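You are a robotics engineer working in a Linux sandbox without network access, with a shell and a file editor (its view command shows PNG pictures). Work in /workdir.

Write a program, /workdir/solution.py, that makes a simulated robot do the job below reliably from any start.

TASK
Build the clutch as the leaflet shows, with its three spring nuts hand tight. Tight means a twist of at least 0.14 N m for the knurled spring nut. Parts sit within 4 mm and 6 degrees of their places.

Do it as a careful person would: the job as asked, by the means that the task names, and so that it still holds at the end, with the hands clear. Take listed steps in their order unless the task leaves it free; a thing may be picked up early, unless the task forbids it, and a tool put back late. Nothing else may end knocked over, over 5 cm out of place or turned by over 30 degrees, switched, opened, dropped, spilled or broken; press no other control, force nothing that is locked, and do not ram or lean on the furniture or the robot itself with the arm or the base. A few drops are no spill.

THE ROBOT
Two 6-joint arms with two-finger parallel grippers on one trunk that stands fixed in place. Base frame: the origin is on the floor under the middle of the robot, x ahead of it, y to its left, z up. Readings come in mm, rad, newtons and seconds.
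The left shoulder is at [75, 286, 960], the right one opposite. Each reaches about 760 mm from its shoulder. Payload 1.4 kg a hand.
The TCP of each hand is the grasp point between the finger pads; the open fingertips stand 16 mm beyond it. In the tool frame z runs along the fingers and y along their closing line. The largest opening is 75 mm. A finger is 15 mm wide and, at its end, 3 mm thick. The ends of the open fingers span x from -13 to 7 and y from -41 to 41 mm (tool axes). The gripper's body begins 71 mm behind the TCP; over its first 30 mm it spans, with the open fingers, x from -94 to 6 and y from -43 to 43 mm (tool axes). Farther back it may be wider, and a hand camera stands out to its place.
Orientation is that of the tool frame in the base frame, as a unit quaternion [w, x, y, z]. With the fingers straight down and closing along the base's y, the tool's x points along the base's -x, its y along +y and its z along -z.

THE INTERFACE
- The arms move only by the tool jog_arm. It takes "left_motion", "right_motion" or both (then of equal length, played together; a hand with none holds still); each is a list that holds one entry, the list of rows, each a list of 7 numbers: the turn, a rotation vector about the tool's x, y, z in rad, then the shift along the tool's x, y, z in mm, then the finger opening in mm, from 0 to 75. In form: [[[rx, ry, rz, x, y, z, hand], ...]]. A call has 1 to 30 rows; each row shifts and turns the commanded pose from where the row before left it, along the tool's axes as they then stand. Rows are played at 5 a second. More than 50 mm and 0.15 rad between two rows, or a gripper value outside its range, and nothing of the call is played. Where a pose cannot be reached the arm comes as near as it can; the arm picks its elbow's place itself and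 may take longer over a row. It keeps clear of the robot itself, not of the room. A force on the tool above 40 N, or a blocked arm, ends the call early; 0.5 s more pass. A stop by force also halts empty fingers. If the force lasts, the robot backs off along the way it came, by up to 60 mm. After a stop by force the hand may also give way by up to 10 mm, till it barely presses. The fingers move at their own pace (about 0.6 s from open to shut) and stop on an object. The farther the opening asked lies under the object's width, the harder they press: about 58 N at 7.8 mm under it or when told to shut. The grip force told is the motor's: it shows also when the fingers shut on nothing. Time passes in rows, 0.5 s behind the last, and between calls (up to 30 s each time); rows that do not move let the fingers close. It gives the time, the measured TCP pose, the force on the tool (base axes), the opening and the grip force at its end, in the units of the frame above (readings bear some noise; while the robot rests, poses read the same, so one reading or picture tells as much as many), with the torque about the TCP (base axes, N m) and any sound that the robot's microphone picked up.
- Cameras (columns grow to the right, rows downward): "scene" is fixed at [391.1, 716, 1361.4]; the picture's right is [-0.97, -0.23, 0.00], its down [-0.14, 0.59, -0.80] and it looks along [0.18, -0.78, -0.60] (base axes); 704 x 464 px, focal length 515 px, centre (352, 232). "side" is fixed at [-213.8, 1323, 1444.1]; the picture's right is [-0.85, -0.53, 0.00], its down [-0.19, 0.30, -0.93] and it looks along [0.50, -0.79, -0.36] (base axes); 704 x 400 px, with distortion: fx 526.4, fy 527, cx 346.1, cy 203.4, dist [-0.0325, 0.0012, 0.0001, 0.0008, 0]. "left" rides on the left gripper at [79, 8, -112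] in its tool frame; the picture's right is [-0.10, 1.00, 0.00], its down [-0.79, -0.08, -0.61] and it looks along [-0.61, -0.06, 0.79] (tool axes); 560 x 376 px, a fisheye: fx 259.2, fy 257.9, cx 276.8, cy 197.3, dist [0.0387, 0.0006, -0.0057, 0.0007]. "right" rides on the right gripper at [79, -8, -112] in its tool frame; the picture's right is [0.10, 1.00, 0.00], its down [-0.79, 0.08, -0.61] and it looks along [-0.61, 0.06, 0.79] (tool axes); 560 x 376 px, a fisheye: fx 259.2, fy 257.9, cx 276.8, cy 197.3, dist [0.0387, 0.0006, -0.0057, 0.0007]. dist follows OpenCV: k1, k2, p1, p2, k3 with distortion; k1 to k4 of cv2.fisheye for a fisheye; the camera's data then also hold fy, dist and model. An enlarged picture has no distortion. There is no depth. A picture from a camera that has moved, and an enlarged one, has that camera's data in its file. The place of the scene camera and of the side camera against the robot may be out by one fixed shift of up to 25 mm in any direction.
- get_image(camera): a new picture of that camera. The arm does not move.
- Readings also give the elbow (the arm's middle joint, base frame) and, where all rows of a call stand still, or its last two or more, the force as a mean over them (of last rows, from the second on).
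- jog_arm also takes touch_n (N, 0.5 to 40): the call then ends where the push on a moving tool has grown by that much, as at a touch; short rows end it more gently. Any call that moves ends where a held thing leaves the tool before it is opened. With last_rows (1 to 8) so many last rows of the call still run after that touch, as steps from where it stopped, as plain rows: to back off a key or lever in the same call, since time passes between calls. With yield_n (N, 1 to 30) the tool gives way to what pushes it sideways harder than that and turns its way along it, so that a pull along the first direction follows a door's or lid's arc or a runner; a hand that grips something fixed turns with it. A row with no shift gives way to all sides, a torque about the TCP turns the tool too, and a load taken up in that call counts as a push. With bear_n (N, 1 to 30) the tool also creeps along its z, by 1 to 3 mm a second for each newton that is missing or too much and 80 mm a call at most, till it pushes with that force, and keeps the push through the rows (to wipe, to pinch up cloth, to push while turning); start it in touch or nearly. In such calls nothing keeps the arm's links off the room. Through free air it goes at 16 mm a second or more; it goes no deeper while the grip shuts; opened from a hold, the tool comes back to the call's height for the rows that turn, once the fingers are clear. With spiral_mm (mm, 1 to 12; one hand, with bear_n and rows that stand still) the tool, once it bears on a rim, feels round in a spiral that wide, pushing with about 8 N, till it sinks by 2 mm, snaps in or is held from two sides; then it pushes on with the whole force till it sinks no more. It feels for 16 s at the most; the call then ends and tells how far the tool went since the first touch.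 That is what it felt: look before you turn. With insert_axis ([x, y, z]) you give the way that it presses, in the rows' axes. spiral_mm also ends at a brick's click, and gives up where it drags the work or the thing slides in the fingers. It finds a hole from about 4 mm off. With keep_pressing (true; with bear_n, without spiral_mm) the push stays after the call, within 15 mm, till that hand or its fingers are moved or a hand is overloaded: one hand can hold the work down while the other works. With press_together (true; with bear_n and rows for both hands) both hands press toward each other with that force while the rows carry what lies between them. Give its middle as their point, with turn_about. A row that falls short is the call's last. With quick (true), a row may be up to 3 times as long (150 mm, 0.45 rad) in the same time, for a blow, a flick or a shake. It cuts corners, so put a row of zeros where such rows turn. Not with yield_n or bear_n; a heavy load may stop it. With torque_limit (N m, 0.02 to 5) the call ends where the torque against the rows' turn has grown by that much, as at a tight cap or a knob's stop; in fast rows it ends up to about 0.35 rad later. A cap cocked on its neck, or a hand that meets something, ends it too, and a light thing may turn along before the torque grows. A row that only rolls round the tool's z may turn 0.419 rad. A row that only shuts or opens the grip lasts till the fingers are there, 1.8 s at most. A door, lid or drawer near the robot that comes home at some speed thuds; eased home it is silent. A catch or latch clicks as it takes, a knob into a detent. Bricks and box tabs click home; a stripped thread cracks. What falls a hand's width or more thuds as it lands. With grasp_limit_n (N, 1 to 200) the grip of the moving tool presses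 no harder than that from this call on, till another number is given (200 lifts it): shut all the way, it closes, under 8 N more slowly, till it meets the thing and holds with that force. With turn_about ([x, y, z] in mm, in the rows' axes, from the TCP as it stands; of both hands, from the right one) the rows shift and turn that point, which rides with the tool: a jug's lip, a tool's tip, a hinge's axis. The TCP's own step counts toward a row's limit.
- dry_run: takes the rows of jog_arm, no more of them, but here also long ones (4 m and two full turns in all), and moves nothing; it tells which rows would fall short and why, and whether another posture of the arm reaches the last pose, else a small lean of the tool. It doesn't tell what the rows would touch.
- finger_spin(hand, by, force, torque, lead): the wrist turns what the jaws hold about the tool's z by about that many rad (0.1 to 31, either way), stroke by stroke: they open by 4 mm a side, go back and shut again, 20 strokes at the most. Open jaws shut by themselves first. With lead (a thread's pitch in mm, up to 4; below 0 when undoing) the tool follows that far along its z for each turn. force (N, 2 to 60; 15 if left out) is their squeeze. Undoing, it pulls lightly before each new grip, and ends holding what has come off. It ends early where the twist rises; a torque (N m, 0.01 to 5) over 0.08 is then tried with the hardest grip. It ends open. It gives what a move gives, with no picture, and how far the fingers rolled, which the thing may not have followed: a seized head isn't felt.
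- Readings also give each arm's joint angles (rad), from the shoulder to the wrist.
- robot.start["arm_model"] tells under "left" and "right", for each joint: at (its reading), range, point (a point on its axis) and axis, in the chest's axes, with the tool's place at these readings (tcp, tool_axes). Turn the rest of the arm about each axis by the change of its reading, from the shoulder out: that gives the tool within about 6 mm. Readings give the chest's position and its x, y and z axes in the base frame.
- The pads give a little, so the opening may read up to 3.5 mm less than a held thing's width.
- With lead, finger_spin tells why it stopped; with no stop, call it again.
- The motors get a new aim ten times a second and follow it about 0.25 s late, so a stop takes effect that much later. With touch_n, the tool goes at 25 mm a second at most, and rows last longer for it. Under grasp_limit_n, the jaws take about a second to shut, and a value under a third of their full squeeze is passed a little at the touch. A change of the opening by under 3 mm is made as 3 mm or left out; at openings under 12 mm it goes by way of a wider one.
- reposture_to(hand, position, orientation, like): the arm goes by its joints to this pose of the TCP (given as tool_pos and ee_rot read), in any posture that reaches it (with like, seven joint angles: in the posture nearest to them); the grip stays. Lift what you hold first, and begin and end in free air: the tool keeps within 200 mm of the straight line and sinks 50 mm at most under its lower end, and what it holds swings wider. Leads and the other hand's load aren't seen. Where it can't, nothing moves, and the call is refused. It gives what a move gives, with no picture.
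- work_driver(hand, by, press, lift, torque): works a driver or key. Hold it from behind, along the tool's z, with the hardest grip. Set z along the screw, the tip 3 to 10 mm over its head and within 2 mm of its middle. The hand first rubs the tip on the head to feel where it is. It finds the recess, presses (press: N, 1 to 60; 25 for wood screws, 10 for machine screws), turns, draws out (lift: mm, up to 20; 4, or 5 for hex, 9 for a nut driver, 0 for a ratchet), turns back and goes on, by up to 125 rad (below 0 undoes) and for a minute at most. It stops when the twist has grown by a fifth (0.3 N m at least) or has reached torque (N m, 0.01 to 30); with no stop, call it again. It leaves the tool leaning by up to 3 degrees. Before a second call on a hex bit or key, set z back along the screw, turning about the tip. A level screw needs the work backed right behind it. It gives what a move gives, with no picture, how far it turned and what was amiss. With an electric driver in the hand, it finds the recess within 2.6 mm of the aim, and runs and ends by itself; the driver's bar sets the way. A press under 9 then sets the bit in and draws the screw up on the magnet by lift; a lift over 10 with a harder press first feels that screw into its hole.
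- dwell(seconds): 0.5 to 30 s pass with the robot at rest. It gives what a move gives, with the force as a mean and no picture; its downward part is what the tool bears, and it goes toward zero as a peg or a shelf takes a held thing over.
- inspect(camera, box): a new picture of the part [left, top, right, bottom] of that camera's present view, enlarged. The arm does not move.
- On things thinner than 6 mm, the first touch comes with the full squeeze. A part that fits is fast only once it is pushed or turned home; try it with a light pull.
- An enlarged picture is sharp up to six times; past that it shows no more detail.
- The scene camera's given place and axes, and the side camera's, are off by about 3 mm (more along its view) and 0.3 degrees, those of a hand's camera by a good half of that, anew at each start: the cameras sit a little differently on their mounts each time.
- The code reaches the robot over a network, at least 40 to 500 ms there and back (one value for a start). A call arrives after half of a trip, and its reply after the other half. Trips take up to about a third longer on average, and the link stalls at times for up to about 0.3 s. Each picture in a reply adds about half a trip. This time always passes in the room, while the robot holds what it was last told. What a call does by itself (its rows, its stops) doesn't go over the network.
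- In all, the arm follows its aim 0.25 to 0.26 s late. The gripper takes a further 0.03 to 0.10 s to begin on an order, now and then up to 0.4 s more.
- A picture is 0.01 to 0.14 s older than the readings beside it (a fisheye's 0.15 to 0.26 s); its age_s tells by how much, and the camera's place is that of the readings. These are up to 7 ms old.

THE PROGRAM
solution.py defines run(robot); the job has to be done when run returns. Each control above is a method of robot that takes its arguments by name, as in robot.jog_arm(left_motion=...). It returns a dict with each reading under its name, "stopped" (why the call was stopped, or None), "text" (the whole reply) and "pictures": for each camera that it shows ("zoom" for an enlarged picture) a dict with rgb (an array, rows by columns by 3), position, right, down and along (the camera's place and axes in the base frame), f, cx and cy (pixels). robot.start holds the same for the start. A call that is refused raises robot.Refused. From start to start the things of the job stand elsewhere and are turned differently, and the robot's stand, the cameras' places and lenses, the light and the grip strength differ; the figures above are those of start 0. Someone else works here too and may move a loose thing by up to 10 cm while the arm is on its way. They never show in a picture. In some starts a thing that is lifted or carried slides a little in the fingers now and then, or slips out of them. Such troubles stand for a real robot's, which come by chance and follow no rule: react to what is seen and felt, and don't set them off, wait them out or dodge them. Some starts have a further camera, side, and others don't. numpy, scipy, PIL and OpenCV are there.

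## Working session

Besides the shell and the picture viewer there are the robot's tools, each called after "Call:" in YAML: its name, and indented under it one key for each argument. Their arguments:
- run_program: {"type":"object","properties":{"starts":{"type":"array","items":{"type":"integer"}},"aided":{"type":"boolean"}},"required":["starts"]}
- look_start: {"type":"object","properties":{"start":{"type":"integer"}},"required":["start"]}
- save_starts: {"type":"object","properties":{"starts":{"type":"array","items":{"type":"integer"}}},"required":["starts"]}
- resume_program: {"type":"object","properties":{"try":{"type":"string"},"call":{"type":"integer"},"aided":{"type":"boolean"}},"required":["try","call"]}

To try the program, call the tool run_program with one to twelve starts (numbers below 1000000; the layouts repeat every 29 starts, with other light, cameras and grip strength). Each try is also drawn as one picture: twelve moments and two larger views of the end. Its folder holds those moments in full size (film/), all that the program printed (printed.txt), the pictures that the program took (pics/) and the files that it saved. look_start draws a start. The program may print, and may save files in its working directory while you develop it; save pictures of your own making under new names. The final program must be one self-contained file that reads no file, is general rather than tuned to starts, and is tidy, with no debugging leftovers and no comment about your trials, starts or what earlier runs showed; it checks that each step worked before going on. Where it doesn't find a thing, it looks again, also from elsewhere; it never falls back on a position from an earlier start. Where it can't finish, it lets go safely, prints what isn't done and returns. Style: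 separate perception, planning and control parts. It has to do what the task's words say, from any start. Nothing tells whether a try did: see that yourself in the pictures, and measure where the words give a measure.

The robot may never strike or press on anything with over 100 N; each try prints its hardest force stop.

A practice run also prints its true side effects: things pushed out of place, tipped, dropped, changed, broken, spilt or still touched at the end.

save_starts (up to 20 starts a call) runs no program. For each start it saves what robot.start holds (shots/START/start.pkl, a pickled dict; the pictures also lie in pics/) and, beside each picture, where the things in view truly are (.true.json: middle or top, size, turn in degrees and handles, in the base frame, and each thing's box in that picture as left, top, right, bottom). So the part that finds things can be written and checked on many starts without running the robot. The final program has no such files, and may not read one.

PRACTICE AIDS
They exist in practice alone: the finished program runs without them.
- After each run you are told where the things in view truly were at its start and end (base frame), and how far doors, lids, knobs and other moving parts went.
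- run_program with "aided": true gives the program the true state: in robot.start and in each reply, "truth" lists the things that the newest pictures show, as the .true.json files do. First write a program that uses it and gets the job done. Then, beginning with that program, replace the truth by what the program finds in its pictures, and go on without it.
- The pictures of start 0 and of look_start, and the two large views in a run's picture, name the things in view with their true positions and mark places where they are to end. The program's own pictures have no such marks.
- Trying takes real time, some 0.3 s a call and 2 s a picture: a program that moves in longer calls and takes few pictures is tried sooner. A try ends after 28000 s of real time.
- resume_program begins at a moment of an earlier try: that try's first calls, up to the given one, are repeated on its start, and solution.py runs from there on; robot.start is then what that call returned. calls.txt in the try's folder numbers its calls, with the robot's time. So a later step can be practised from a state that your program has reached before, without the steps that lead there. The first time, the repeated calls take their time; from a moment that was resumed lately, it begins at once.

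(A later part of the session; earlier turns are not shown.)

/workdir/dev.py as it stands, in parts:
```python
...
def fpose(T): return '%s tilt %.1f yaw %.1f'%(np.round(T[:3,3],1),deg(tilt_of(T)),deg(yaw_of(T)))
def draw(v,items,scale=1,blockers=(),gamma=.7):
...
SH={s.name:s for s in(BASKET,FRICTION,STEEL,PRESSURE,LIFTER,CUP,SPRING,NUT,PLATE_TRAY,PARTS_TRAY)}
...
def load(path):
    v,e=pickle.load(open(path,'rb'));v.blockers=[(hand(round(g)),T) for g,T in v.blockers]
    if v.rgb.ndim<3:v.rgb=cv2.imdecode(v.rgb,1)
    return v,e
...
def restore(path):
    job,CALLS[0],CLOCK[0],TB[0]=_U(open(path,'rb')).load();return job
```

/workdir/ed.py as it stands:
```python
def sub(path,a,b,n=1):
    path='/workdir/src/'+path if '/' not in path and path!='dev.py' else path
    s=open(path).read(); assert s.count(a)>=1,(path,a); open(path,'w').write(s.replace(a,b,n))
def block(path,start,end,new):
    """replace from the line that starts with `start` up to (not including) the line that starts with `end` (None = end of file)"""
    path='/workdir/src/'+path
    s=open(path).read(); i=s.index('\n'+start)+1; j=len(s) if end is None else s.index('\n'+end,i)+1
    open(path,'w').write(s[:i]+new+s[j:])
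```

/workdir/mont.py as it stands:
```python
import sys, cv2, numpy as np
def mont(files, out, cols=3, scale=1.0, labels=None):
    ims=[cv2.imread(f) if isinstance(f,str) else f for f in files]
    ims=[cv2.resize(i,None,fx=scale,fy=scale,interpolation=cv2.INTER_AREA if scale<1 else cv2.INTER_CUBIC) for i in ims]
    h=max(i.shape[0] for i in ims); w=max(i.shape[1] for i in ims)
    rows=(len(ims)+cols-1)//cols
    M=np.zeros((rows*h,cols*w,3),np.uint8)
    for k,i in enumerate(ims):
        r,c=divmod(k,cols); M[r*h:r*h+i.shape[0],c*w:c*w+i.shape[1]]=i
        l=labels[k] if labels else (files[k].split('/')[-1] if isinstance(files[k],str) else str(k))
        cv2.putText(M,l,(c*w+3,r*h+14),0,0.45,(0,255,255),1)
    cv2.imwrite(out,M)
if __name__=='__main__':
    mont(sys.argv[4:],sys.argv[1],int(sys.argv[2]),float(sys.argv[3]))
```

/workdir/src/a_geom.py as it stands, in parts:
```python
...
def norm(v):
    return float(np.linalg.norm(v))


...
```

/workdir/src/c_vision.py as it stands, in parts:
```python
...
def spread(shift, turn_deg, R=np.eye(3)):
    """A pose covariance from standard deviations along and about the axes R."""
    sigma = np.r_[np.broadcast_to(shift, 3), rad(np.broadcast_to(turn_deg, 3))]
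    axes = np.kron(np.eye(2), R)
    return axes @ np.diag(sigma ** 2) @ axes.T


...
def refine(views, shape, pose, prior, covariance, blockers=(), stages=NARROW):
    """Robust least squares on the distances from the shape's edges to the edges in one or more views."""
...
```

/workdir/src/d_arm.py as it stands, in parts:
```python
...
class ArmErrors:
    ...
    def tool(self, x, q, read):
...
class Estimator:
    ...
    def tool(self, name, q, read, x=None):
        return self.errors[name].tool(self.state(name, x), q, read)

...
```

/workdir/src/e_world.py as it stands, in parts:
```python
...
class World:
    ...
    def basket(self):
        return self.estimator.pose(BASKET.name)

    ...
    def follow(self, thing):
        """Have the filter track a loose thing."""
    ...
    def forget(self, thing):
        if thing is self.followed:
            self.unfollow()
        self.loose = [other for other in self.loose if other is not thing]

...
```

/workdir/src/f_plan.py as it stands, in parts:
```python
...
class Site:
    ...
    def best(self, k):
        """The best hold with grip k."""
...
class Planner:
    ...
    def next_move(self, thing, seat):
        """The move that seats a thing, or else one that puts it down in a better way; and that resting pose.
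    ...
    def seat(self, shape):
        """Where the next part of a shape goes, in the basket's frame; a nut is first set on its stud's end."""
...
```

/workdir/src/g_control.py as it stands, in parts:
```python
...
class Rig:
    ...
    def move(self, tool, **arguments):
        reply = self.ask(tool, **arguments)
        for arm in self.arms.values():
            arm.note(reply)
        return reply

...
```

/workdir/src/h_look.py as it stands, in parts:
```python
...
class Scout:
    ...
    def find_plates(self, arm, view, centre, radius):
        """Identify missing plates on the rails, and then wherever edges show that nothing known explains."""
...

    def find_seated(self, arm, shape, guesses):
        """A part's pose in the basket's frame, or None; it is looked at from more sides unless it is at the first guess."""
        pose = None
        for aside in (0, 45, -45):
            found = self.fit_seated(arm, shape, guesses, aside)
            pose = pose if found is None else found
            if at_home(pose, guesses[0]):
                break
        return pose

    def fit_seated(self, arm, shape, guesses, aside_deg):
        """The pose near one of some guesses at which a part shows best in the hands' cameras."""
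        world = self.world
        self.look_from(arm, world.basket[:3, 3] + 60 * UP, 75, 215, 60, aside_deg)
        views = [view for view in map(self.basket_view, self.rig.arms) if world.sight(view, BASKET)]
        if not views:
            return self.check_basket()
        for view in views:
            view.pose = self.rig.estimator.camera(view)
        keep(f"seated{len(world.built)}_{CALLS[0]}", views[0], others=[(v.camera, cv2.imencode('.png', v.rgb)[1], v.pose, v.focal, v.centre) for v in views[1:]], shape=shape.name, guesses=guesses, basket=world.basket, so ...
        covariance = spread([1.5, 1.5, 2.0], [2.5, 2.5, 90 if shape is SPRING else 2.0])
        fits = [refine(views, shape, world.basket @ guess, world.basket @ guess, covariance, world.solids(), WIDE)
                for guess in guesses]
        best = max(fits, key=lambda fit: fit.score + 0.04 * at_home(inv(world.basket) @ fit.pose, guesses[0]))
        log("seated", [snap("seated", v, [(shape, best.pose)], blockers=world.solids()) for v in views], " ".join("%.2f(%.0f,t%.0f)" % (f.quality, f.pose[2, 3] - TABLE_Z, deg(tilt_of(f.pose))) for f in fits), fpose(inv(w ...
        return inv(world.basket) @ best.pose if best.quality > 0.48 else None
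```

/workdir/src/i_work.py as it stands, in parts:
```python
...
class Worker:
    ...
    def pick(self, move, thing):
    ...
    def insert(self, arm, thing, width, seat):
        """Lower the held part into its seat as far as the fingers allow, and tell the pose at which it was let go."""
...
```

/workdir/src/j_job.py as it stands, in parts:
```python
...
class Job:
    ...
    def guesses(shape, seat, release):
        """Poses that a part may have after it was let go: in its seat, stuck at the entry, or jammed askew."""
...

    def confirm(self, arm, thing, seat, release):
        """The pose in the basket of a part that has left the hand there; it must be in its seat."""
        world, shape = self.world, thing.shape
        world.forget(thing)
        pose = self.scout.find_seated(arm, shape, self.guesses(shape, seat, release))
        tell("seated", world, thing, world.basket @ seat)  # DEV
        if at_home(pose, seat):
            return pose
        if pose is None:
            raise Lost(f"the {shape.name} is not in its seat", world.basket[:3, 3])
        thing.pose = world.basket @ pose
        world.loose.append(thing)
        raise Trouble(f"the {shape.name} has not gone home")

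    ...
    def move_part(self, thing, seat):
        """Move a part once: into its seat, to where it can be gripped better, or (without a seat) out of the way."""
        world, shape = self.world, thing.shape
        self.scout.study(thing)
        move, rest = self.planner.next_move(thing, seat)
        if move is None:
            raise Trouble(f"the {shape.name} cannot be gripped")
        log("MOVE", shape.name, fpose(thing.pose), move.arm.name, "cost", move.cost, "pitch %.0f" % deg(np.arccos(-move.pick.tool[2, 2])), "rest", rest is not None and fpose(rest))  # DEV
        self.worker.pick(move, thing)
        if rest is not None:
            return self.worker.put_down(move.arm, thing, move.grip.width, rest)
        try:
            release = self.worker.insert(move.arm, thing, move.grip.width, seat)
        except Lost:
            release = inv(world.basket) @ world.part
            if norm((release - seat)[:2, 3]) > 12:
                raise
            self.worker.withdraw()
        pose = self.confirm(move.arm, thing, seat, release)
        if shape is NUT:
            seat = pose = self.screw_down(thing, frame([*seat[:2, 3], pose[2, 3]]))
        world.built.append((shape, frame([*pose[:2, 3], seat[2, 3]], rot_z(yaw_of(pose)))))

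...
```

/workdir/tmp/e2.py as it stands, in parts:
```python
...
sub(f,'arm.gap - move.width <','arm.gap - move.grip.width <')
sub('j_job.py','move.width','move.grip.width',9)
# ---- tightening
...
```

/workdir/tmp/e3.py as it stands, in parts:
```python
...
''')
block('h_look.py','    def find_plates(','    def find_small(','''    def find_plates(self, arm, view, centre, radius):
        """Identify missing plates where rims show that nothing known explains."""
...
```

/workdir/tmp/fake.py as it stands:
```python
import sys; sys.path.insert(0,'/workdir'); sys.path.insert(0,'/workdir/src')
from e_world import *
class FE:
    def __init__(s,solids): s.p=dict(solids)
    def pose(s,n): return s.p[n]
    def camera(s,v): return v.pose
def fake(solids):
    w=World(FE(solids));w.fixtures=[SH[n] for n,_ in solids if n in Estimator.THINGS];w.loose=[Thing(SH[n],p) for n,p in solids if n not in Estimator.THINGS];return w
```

```bash
cd /workdir && grep -h "seated \[" runs/029_start906/log.txt runs/029_start907/log.txt | cut -c1-150 | head -14; cat > tmp/se.py <<'E'
import sys,glob;sys.path.insert(0,'/workdir/tmp')
from fake import *
import copy
def views_of(p):
    v,e=load(p);vs=[v]
    for cam,png,pose,focal,centre in e['others']:
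        w=copy.copy(v);w.cache={};w.camera=cam;w.rgb=cv2.imdecode(png,1);w.pose=pose;w.focal=focal;w.centre=centre;w.size=np.array(w.rgb.shape[1::-1]);vs.append(w)
    return vs,e
if __name__=='__main__':
  for d in sys.argv[1:]:
    o=[]
    for p in sorted(glob.glob(d+'/views/seated[1-4]_*.pkl')):
        vs,e=views_of(p);S=[(SH[n],T) for n,T in e['solids']];sh=SH[e['shape']];B=e['basket']
        k=[i for i,(s,T) in enumerate(S) if s in(FRICTION,STEEL) and norm((T-B)[:2,3])<5];k=max(k,key=lambda i:S[i][1][2,3])
        cov=spread([1.5,1.5,2],[2.5,2.5,2]);g=B@e['guesses'][0]
        own=refine(vs,sh,g,g,cov,S,WIDE);below=refine(vs,S[k][0],S[k][1],S[k][1],cov,S[:k]+S[k+1:],WIDE)
        o.append('%s %.2f/%.2f'%(sh.name[0],own.quality,below.quality))
    print(d[5:],' '.join(o))
E
python3 tmp/se.py runs/029_start*
```

```text
 190 c102 seated ['#69', '#70'] 0.31(42,t2) 0.27(64,t1) 0.24(52,t14) 0.23(52,t14) 0.25(53,t14) 0.23(53,t12) 0.23(51,t11) 0.24(53,t11) [ 0.2 -0.6 41.6]
 193 c105 seated ['#73', '#74'] 0.31(41,t2) 0.28(64,t1) 0.21(53,t14) 0.25(53,t13) 0.24(52,t15) 0.24(55,t15) 0.24(51,t11) 0.22(55,t10) [-0.1 -0.1 40.7]
 197 c108 seated ['#77', '#78'] 0.30(42,t1) 0.27(64,t1) 0.22(53,t13) 0.22(52,t13) 0.23(53,t14) 0.22(53,t13) 0.25(53,t10) 0.23(52,t12) [ 0.2 -0.2 41.8]
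 297 c171 seated ['#106', '#107'] 0.70(42,t0) 0.28(64,t1) 0.26(50,t14) 0.28(53,t12) 0.30(53,t14) 0.28(53,t13) 0.27(52,t12) 0.32(51,t10) [-0.5  0.5 41.
 337 c195 seated ['#116', '#117'] 0.51(44,t1) 0.37(63,t2) 0.32(53,t13) 0.34(54,t13) 0.33(55,t13) 0.34(55,t11) 0.31(55,t11) 0.37(55,t11) [ 0.3  0.5 43.
 379 c219 seated ['#127', '#128'] 0.58(42,t1) 0.27(64,t1) 0.28(56,t11) 0.24(56,t10) 0.24(55,t14) 0.28(54,t10) 0.26(56,t10) 0.28(54,t11) [-0.3  0.5 42.
 383 c222 seated ['#131', '#132'] 0.58(42,t1) 0.29(64,t1) 0.27(55,t10) 0.28(53,t13) 0.26(53,t11) 0.27(55,t9) 0.31(54,t11) 0.32(52,t11) [-0.3  0.5 42. 
 388 c225 seated ['#135', '#136'] 0.63(42,t0) 0.29(65,t1) 0.27(55,t12) 0.27(55,t12) 0.30(54,t13) 0.28(53,t9) 0.28(55,t12) 0.31(52,t11) [ 0.3  0.1 42.5
 163 c92 seated ['#55', '#56'] 0.33(42,t1) 0.31(65,t2) 0.27(53,t12) 0.29(53,t15) 0.28(53,t13) 0.27(54,t13) 0.27(52,t12) 0.28(53,t11) [ 0.5 -0.4 42.3] 
 166 c95 seated ['#59', '#60'] 0.34(42,t1) 0.31(65,t1) 0.24(53,t12) 0.30(54,t15) 0.27(53,t14) 0.29(55,t13) 0.26(51,t14) 0.27(54,t12) [ 0.3  0.7 41.5] 
 170 c98 seated ['#63', '#64'] 0.35(41,t1) 0.29(64,t1) 0.28(54,t13) 0.30(53,t15) 0.25(52,t13) 0.25(52,t14) 0.29(52,t11) 0.27(52,t11) [-0.4 -0.4 40.7] 
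 265 c169 seated ['#101', '#102'] 0.71(42,t0) 0.34(64,t1) 0.33(52,t12) 0.34(53,t14) 0.35(53,t13) 0.33(54,t13) 0.34(52,t10) 0.34(54,t11) [-0.3  1.  41.
 303 c193 seated ['#111', '#112'] 0.49(44,t1) 0.44(63,t2) 0.32(55,t12) 0.33(55,t14) 0.40(55,t13) 0.39(55,t11) 0.35(55,t11) 0.37(56,t11) [ 0.9  1.5 43.
 366 c244 seated ['#135', '#136'] 0.37(45,t0) 0.37(66,t3) 0.35(59,t8) 0.32(57,t8) 0.37(55,t13) 0.39(57,t13) 0.32(55,t9) 0.32(57,t9) [ 0.9 -1.9 45.1] t
029_start116 s 0.75/0.42 f 0.71/0.55 s 0.75/0.37 f 0.73/0.55
029_start117 s 0.72/0.46 f 0.71/0.55 s 0.74/0.41 f 0.73/0.55
029_start120 s 0.70/0.42 f 0.70/0.53 s 0.72/0.37 f 0.70/0.51
029_start125 s 0.75/0.41 f 0.72/0.62 s 0.75/0.39 f 0.76/0.55
029_start129 s 0.75/0.45 f 0.73/0.62 s 0.73/0.38 f 0.76/0.59
029_start130 s 0.72/0.43 f 0.73/0.61 s 0.78/0.43 f 0.74/0.55
029_start133 s 0.70/0.44 f 0.74/0.58 s 0.77/0.39 f 0.73/0.56
029_start136 s 0.74/0.43 f 0.73/0.56 s 0.77/0.42 f 0.69/0.52
029_start141 s 0.72/0.44 f 0.71/0.55 s 0.73/0.43 f 0.72/0.57
029_start144 s 0.72/0.46 f 0.73/0.56 s 0.77/0.38 f 0.74/0.54
029_start906 s 0.51/0.70 f 0.58/0.47 f 0.58/0.48 f 0.63/0.52
029_start907 s 0.49/0.62 f 0.37/0.37 f 0.40/0.36 f 0.33/0.31 f 0.42/0.32 f 0.38/0.35 f 0.40/0.39
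```

```bash
cd /workdir && cat > tmp/se2.py <<'E'
import sys,glob;sys.path.insert(0,'/workdir/tmp')
from se import *
R={}
for d in sys.argv[1:]:
    last={}
    for p in sorted(glob.glob(d+'/views/seated*_*.pkl'),key=lambda p:int(p.split('_')[-1][:-4])):last[int(p.split('seated')[1].split('_')[0])]=p
    for n in sorted(last):
        if n-1 not in last or n<5:continue
        vs,e=views_of(last[n]);sh=SH[e['shape']];S=[(SH[k],T) for k,T in e['solids']]
        pv,pe=views_of(last[n-1]);q=[]
        for views,B in((vs,e['basket']),(pv,pe['basket'])):
            S2=[(s,B@inv(e['basket'])@T) for s,T in S]
            cov=spread([1.5,1.5,2],[2.5,2.5,90 if sh is SPRING else 2])
            q.append(max(refine(views,sh,B@g,B@g,cov,S2,WIDE).quality for g in e['guesses']))
        R.setdefault(sh.name,[]).append(q)
for k,a in R.items():a=np.array(a);print(k,len(a),'true',np.sort(a[:,0])[:5],'false',np.sort(a[:,1])[-5:])
E
python3 tmp/se2.py runs/029_start1{16,25,29,30,33,36,41,44}
```

```text
clutch lifter 8 true [0.68 0.69 0.7  0.7  0.7 ] false [0.33 0.35 0.37 0.4  0.46]
pressure plate 8 true [0.73 0.73 0.76 0.76 0.76] false [0.36 0.36 0.37 0.37 0.39]
spring cup 24 true [0.61 0.69 0.7  0.7  0.71] false [0.5  0.52 0.53 0.55 0.57]
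clutch spring 24 true [0.58 0.59 0.6  0.6  0.61] false [0.36 0.37 0.37 0.37 0.37]
knurled spring nut 23 true [0.71 0.72 0.72 0.73 0.73] false [0.37 0.37 0.37 0.38 0.41]
```

```bash
cd /workdir && python3 - <<'E'
from ed import *
sub('h_look.py','''    def find_seated(self, arm, shape, guesses):''','''    def find_seated(self, arm, shape, guesses, least=0.48):''')
sub('h_look.py',"found = self.fit_seated(arm, shape, guesses, aside)","found = self.fit_seated(arm, shape, guesses, least, aside)")
sub('h_look.py',"def fit_seated(self, arm, shape, guesses, aside_deg):","def fit_seated(self, arm, shape, guesses, least, aside_deg):")
sub('h_look.py',"if best.quality > 0.48 else None","if best.quality > least else None")
sub('j_job.py','''    def confirm(self, arm, thing, seat, release):
        """The pose in the basket of a part that has left the hand there; it must be in its seat."""
        world, shape = self.world, thing.shape
        world.forget(thing)
        pose = self.scout.find_seated(arm, shape, self.guesses(shape, seat, release))
''','''    def confirm(self, arm, thing, seat, release, slipped):
        """The pose in the basket of a part that has left the hand there; it must be in its seat.

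        An empty seat looks much like its part, so a part that slipped from the hand has to show more plainly."""
        world, shape = self.world, thing.shape
        world.forget(thing)
        least = 0.6 if slipped and shape is not SPRING else 0.48
        pose = self.scout.find_seated(arm, shape, self.guesses(shape, seat, release), least)
''')
sub('j_job.py','''            release = self.worker.insert(move.arm, thing, move.grip.width, seat)
        except Lost:
            release = inv(world.basket) @ world.part
''','''            release, slipped = self.worker.insert(move.arm, thing, move.grip.width, seat), False
        except Lost:
            release, slipped = inv(world.basket) @ world.part, True
''')
sub('j_job.py',"pose = self.confirm(move.arm, thing, seat, release)","pose = self.confirm(move.arm, thing, seat, release, slipped)")
E
ls runs/029_start907/views | tr '\n' ' ' | cut -c1-900; python3 mont.py tmp/o.png 3 0.75 runs/029_start907/dbg/11[12]_* runs/029_start907/dbg/135_* runs/029_start906/dbg/1{27,28,35}_*
```

```text
014_wide.pkl 015_identify_plate.pkl 016_identify_plate.pkl 017_identify_plate.pkl 018_identify_plate.pkl 019_identify_plate.pkl 020_identify_plate.pkl 021_identify_plate.pkl 031_wide.pkl 032_identify_plate.pkl 033_identify_plate.pkl 034_identify_plate.pkl 035_identify_plate.pkl 036_identify_small.pkl 037_identify_small.pkl 038_identify_small.pkl 039_identify_small.pkl 040_identify_small.pkl 041_identify_small.pkl 042_identify_small.pkl 043_identify_small.pkl 044_identify_small.pkl 045_identify_small.pkl 047_wide.pkl 048_identify_plate.pkl 049_identify_plate.pkl 050_identify_plate.pkl 051_identify_small.pkl 053_wide.pkl 054_identify_plate.pkl 055_identify_plate.pkl 056_identify_plate.pkl 057_identify_small.pkl 058_identify_small.pkl 060_wide.pkl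 061_identify_plate.pkl 062_identify_plate.pkl 064_wide.pkl 103_wide.pkl 104_identify_plate.pkl 104_left.pkl 105_identify_plate.pkl 105_left.pkl 1
```

View /workdir/tmp/o.png

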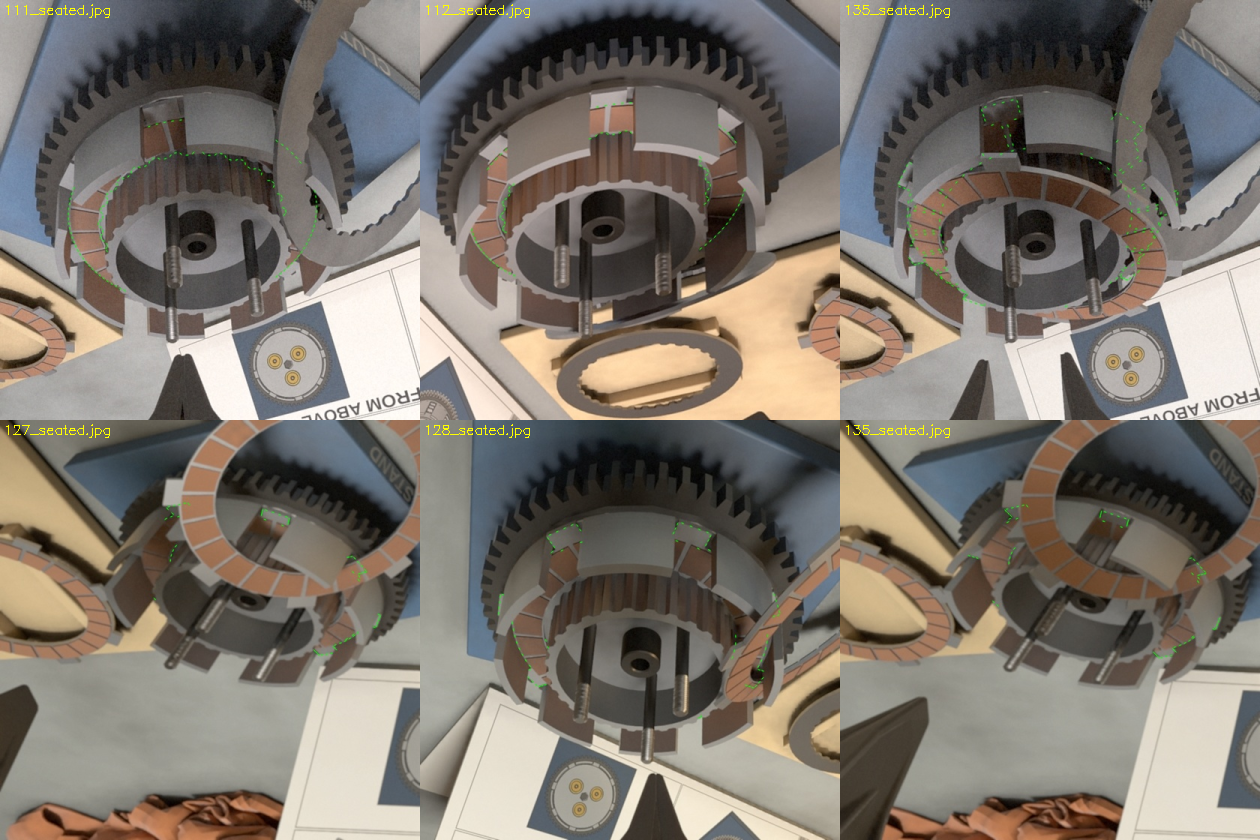

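```bash
cd /workdir && cat tmp/fake.py tmp/fp.py; ls runs/029_start907/views | grep wide | tr '\n' ' '; grep -n "rims" runs/029_start907/log.txt | sed -n '18,40p' | cut -c1-70
```

```text
import sys; sys.path.insert(0,'/workdir'); sys.path.insert(0,'/workdir/src')
from e_world import *
class FE:
    def __init__(s,solids): s.p=dict(solids)
    def pose(s,n): return s.p[n]
    def camera(s,v): return v.pose
def fake(solids):
    w=World(FE(solids));w.fixtures=[SH[n] for n,_ in solids if n in Estimator.THINGS];w.loose=[Thing(SH[n],p) for n,p in solids if n not in Estimator.THINGS];return w
import sys,glob,time;sys.path.insert(0,'/workdir/tmp')
from fake import *
import h_look,types
from h_look import Scout
def test(path):
    v,e=load(path);w=fake(e['solids']);t=time.time();out=[]
    h_look.log=lambda *a:out.append('%s:%.2f'%(a[1].astype(int).tolist(),a[2]) if a[0]=='rims' else '>%s %.2f t%.0f;'%(a[3] and a[3][:3],a[2],float(a[4].split('tilt')[1].split()[0]) if a[4] else 0))
    h_look.keep=lambda *a,**k:0
    s=Scout(types.SimpleNamespace(zoom=lambda *a:v),w);s.find_plates(types.SimpleNamespace(name=v.camera),v,e['centre'],e['radius'])
    print(path.split('start')[1].replace('/views',''),'%.0fs'%(time.time()-t),*out,flush=True)
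if __name__=='__main__':
    for p in sys.argv[1:]:test(p)
014_wide.pkl 031_wide.pkl 047_wide.pkl 053_wide.pkl 060_wide.pkl 064_wide.pkl 103_wide.pkl 109_wide.pkl 115_wide.pkl 118_wide.pkl 121_wide.pkl 125_wide.pkl 172_wide.pkl 196_wide.pkl 255_wide.pkl 262_wide.pkl 269_wide.pkl 272_wide.pkl 275_wide.pkl 282_wide.pkl 286_wide.pkl 289_wide.pkl 291_wide.pkl 294_wide.pkl 297_wide.pkl 302_wide.pkl 309_wide.pkl 317_wide.pkl 322_wide.pkl 326_wide.pkl 329_wide.pkl 333_wide.pkl 338_wide.pkl 341_wide.pkl 344_wide.pkl 346_wide.pkl 351_wide.pkl 358_wide.pkl 365_wide.pkl 370_wide.pkl 374_wide.pkl 377_wide.pkl 381_wide.pkl 384_wide.pkl 386_wide.pkl 389_wide.pkl 393_wide.pkl 397_wide.pkl 466_wide.pkl 535_wide.pkl 610_wide.pkl 618_wide.pkl 625_wide.pkl 629_wide.pkl 634_wide.pkl 640_wide.pkl 644_wide.pkl 647_wide.pkl 649_wide.pkl 652_wide.pkl 655_wide.pkl 660_wide.pkl 669_wide.pkl 677_wide.pkl 683_wide.pkl 688_wide.pkl 691_wide.pkl 695_wide.pkl 699_wide.pkl 703_wide.pkl 706_wide.pkl 712_wide.pkl 717_wide.pkl 725_wide.pkl 732_wide.pkl 737_wide.pkl 742_wide.pkl 745_wide.pkl 749_wide.pkl 754_wide.pkl 756_wide.pkl 759_wide.pkl 762_wide.pkl 766_wide.pkl 769_wide.pkl 772_wide.pkl 775_wide.pkl 780_wide.pkl 785_wide.pkl 791_wide.pkl 794_wide.pkl 797_wide.pkl 803_wide.pkl 809_wide.pkl 813_wide.pkl 817_wide.pkl 822_wide.pkl 826_wide.pkl 833_wide.pkl 836_wide.pkl 839_wide.pkl 844_wide.pkl 849_wide.pkl 857_wide.pkl 861_wide.pkl 864_wide.pkl 867_wide.pkl 871_wide.pkl 875_wide.pkl 878_wide.pkl 881_wide.pkl 885_wide.pkl 890_wide.pkl 131: 184 c110 rims [684.   2. 775.] 0.30
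133: 184 c111 rims [676. -22. 777.] 0.25
138: 193 c115 rims [292. -17. 740.] 0.03
143: 198 c118 rims [673. -54. 775.] 0.05
149: 207 c122 rims [631. 173. 761.] 0.07
279: 381 c255 rims [668.  -4. 780.] 0.34
281: 381 c256 rims [684.   4. 775.] 0.29
283: 381 c257 rims [676. -20. 777.] 0.26
289: 388 c262 rims [668.  -4. 780.] 0.34
291: 388 c263 rims [684.   4. 775.] 0.29
293: 388 c264 rims [676. -20. 777.] 0.25
299: 399 c269 rims [505. -14. 781.] 0.03
304: 404 c272 rims [674. -54. 774.] 0.05
310: 413 c276 rims [676.  54. 773.] 0.03
319: 427 c283 rims [378. 122. 745.] 0.03
324: 435 c286 rims [ 388. -278.  762.] 0.03
329: 440 c289 rims [ 578. -448.  760.] 0.02
334: 446 c292 rims [735. 252. 745.] 0.03
338: 450 c294 rims [ 344. -296.  745.] 0.03
344: 455 c298 rims [385. 236. 750.] 0.03
349: 466 c303 rims [672.  -4. 779.] 0.28
351: 466 c304 rims [688.   4. 774.] 0.20
353: 466 c305 rims [664.  12. 780.] 0.16
```

```bash
cd /workdir && cat > tmp/lean.py <<'E'
import sys,glob,time;sys.path.insert(0,'/workdir/tmp')
from fake import *
import h_look,types,dev
from j_job import *
job=dev.restore('runs/029_start907/cp/2.pkl');W=job.world;print(fpose(W.basket))
found=None
for n in (255,262,272,302,309,317):
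    v,e=load(f'runs/029_start907/views/{n}_wide.pkl')
    S=[(k,T) for k,T in e['solids'] if not(k==STEEL.name and norm((T-W.basket)[:2,3])<8)]
    w=fake(S);out=[]
    h_look.log=lambda *a:out.append('%s:%.2f'%(a[1].astype(int).tolist(),a[2]) if a[0]=='rims' else '>%s %.2f %s;'%(a[3] and a[3][:3],a[2],a[4]))
    h_look.keep=lambda *a,**k:0
    s=Scout(types.SimpleNamespace(zoom=lambda *a:v),w);k=len(w.loose);s.find_plates(types.SimpleNamespace(name=v.camera),v,e['centre'],e['radius'])
    print(n,*out)
    found=found or next((t for t in w.loose[k:] if t.shape is STEEL),None)
W.built.pop();W.loose.append(found);W.follow(found);t=time.time()
m,rest=job.planner.next_move(found,job.planner.seat(STEEL))
print(time.time()-t,m and (m.arm.name,m.cost,deg(np.arccos(-m.pick.tool[2,2])),m.pick.tool[:3,1]),rest)
E
python3 tmp/lean.py
```

```text
[582.4  -2.6 740. ] tilt 0.0 yaw -157.1
255 [668, -4, 780]:0.34 >None 0.00 None; [684, 4, 775]:0.29 >None 0.00 None; [676, -20, 777]:0.26 >None 0.00 None;
262 [668, -4, 780]:0.34 >None 0.00 None; [684, 4, 775]:0.29 >None 0.00 None; [676, -20, 777]:0.25 >None 0.00 None;
272 [502, -154, 767]:0.11 >ste 0.28 [ 503.8 -154.8  767.4] tilt 32.6 yaw 10.4; [490, -142, 761]:0.10 >ste 0.28 [ 503.8 -154.8  767.4] tilt 32.6 yaw 10.4; [486, -154, 749]:0.10 >fri 0.27 [ 508.  -150.9  750.8] tilt 9.6 yaw -2.8;
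302 >ste 0.47 [461.  185.3 759.5] tilt 9.8 yaw 1.8; [672, -4, 779]:0.28 >None 0.00 None; [688, 4, 774]:0.20 >None 0.00 None; [664, 12, 780]:0.16 >None 0.00 None;
309 >ste 0.47 [461.4 185.9 759.4] tilt 10.2 yaw 2.9; [672, -4, 779]:0.29 >None 0.00 None; [688, 4, 774]:0.20 >None 0.00 None; [672, 12, 778]:0.16 >None 0.00 None;
317 [425, -90, 754]:0.19 >ste 0.32 [424.6 -92.6 764.7] tilt 26.1 yaw -2.2; [421, -74, 752]:0.16 >ste 0.29 [419.4 -85.9 756.7] tilt 16.4 yaw 1.4; [425, -106, 756]:0.15 >ste 0.28 [424.6 -92.9 755. ] tilt 19.3 yaw 7.7;Traceback (most recent call last):
  File "/workdir/tmp/lean.py", line 16, in <module>
    W.built.pop();W.loose.append(found);W.follow(found);t=time.time()
                                        ~~~~~~~~^^^^^^^
  File "/workdir/src/e_world.py", line 100, in follow
    height, spin = self.rest_height(thing), 3.0 if thing.shape.period else 0.1
                   ~~~~~~~~~~~~~~~~^^^^^^^
  File "/workdir/src/e_world.py", line 91, in rest_height
    floor, most = float(self.floor(thing.middle)), 2.5 if thing.shape in PLATES else 8.0
                                   ^^^^^^^^^^^^
AttributeError: 'NoneType' object has no attribute 'middle'
```

```bash
cd /workdir && cat > tmp/v1.py <<'E'
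import sys;sys.path.insert(0,'/workdir/tmp')
from fake import *
import dev
ims=[]
for n in (255,272,302):
    v,e=load(f'runs/029_start907/views/{n}_wide.pkl');print(v.eye,e['centre'],[(k[:5],np.round(T[:3,3])) for k,T in e['solids'] if 'plate' in k or 'bask' in k])
    ims.append(cv2.resize(dev.draw(v,[(SH[k],T) for k,T in e['solids']]),(520,520)))
cv2.imwrite('tmp/o.png',np.hstack(ims))
E
python3 tmp/v1.py | cut -c1-420
```

```text
[ 435.26 -143.9   980.51] [582.09  -2.38 740.  ] [('clutc', array([582.,  -2., 740.])), ('plate', array([547., 274., 740.])), ('frict', array([583.,  -3., 782.])), ('steel', array([582.,  -4., 785.])), ('steel', array([622., 199., 759.])), ('frict', array([ 608., -200.,  760.])), ('press', array([ 607., -396.,  756.]))]
[ 518.94 -210.   1045.34] [ 603.76 -183.74  740.  ] [('clutc', array([582.,  -2., 740.])), ('plate', array([547., 274., 740.])), ('frict', array([583.,  -3., 782.])), ('steel', array([582.,  -4., 785.])), ('steel', array([622., 199., 759.])), ('frict', array([ 608., -200.,  760.])), ('press', array([ 607., -396.,  756.]))]
[ 470.03 -197.01  960.81] [582.09  -2.38 740.  ] [('clutc', array([582.,  -2., 740.])), ('plate', array([547., 274., 740.])), ('frict', array([583.,  -3., 782.])), ('steel', array([582.,  -4., 785.])), ('steel', array([622., 199., 759.])), ('frict', array([ 608., -199.,  760.])), ('press', array([ 607., -396.,  756.]))]
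```

View /workdir/tmp/o.png

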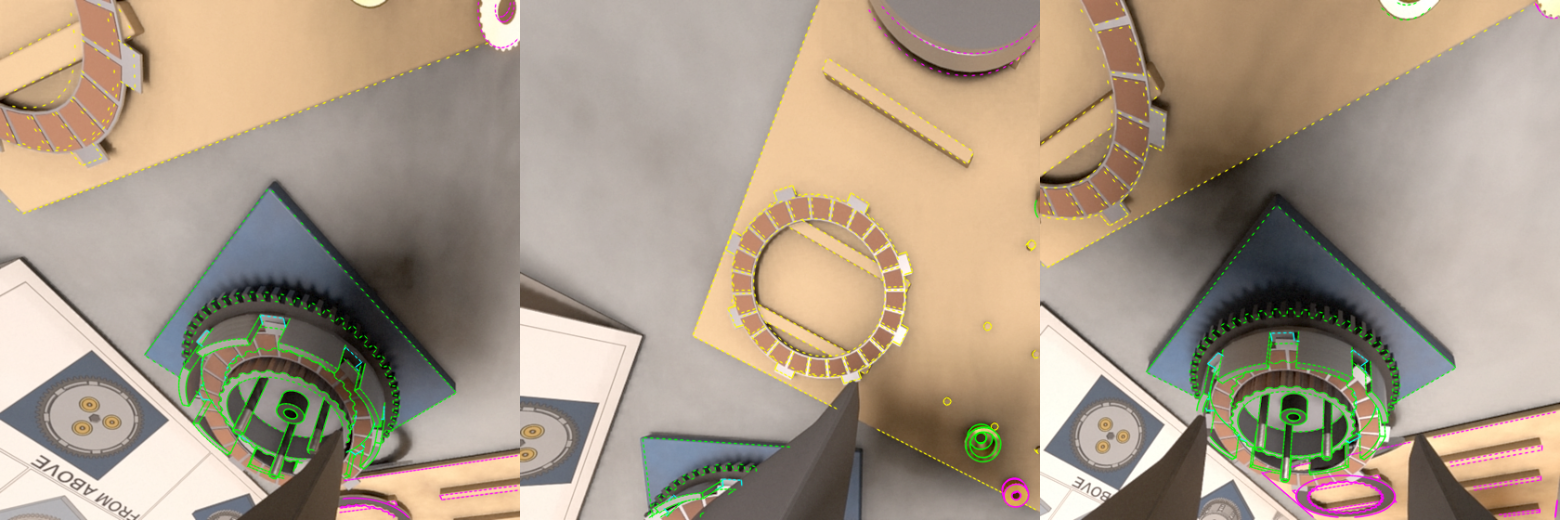

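```bash
cd /workdir && cat > tmp/lean.py <<'E'
import sys,glob,time;sys.path.insert(0,'/workdir/tmp')
from se import *
import h_look,types,dev
from j_job import *
ims=[]
for run,cp,pat,shape in(('907',2,'seated1_',STEEL),('906',2,'seated2_',FRICTION)):
  job=dev.restore(f'runs/029_start{run}/cp/{cp}.pkl');W=job.world;found=None
  for p in sorted(glob.glob(f'runs/029_start{run}/views/{pat}*'))[:2]:
    vs,e=views_of(p)
    for v in vs:
        S=[(k,T) for k,T in e['solids'] if not(k==STEEL.name and norm((T-W.basket)[:2,3])<8)]
        w=fake(S);out=[];w.missing=lambda s:[shape]*(len(w.loose)==k)
        h_look.log=lambda *a:out.append('%s:%.2f'%(a[1].astype(int).tolist(),a[2]) if a[0]=='rims' else '>%s %.2f %s;'%(a[3] and a[3][:3],a[2],a[4]))
        h_look.keep=lambda *a,**k:0
        s=Scout(types.SimpleNamespace(zoom=lambda *a:v),w);k=len(w.loose);s.find_plates(types.SimpleNamespace(name=v.camera),v,W.basket[:3,3],130)
        print(run,v.camera,*out)
        found=found or next((t for t in w.loose[k:]),None)
        ims.append(cv2.resize(dev.draw(v,[(t.shape,t.pose) for t in w.loose[k:]]),(330,330)))
  if found:
    W.built.pop();W.loose.append(found);W.follow(found);t=time.time()
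    m,rest=job.planner.next_move(found,job.planner.seat(shape))
    print(time.time()-t,m and (m.arm.name,m.cost,deg(np.arccos(-m.pick.tool[2,2])),m.pick.tool[:3,1]),rest)
cv2.imwrite('tmp/o.png',np.hstack(ims))
E
python3 tmp/lean.py | cut -c1-330
```

```text
907 left [680, 23, 775]:0.19 >None 0.00 None; [672, 39, 776]:0.17 >None 0.00 None; [688, 7, 774]:0.13 >None 0.00 None;
907 right [556, 79, 783]:0.16 >None 0.00 None; [572, 91, 782]:0.13 >None 0.00 None; [540, 79, 781]:0.12 >None 0.00 None;
906 left [577, -115, 792]:0.10 >None 0.00 None; [609, -131, 786]:0.10 >None 0.00 None; [681, -63, 780]:0.10 >None 0.00 None;
906 right [637, -63, 807]:0.12 >None 0.00 None; [617, 17, 786]:0.09 >None 0.00 None; [661, -87, 787]:0.08 >None 0.00 None;
906 left [681, -63, 780]:0.09 >None 0.00 None; [605, -131, 787]:0.09 >None 0.00 None; [577, -115, 792]:0.09 >None 0.00 None;
906 right [693, -63, 777]:0.19 >None 0.00 None; [689, -43, 777]:0.15 >None 0.00 None; [681, -75, 779]:0.14 >None 0.00 None;
```

```bash
cd /workdir && ls && wc -l src/*.py && cat solution.py
```

```text
L
S
T
__pycache__
bak
chk.py
dev.py
dev0.py
ed.py
g1.py
g2.py
g3.py
g4.py
g5.py
g6.py
g7.py
j1.py
kin.py
mont.py
pfit.py
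pics
r1.py
runs
shots
solution.py
src
start0
t1.py
t2.py
t3.py
t4.py
t5.py
tmp
tr.py
vis0.py
   113 src/a_geom.py
   490 src/b_shapes.py
   271 src/c_vision.py
   275 src/d_arm.py
   390 src/e_world.py
   346 src/f_plan.py
   325 src/g_control.py
   270 src/h_look.py
   272 src/i_work.py
   175 src/j_job.py
  2927 total
import sys; sys.path.insert(0,'/workdir'); sys.path.insert(0,'/workdir/src')
import j_job,dev,time,traceback,os
from j_job import *
DROPS={906:[(FRICTION,.25),(STEEL,.55),(FRICTION,.7),(PRESSURE,.5)],907:[(FRICTION,.5),(STEEL,.8),(LIFTER,.5),(CUP,.6),(SPRING,.5),(NUT,.5)]}
def harness(todo):
    play=Arm.play
    def wrapped(self,commands,openings=None,**k):
        if todo and self.load is todo[0][0] and sys._getframe(1).f_code.co_name=='travel' and len(commands)>8 and self.rig.world.followed and norm((self.rig.world.part-self.rig.world.basket)[:2,3])>100:
            i=int(todo.pop(0)[1]*(len(commands)-4));openings=[0.]*i+[self.gap+12]*3+[0.]*(len(commands)-i-3);dev.log('TROUBLE (harness drop)')
            commands=commands+commands[-1:]*3;openings+=[0.]*3
        return play(self,commands,openings,**k)
    Arm.play=wrapped;init=Job.__init__
    def init2(s,r):init(s,r);s.rig.world=s.world
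    Job.__init__=init2
def run(robot):
    dev.ROBOT[0]=robot;dev.TRUTH[0]=robot.start.get('truth');n=int(os.getcwd().split('start')[-1])
    if n in DROPS:harness(DROPS[n])
    try:
        if 'arm_model' in robot.start: j_job.run(robot)
        else:
            job=dev.restore(open('/workdir/tmp/resume.txt').read().strip())
            dev.log('RESUMED',dev.CLOCK[0],robot.start['clock'])
            job.assemble()
    except Exception: dev.log('CRASH',traceback.format_exc())
    dev.log('END cpu',time.process_time(),'rss',__import__('resource').getrusage(0).ru_maxrss>>10)
```

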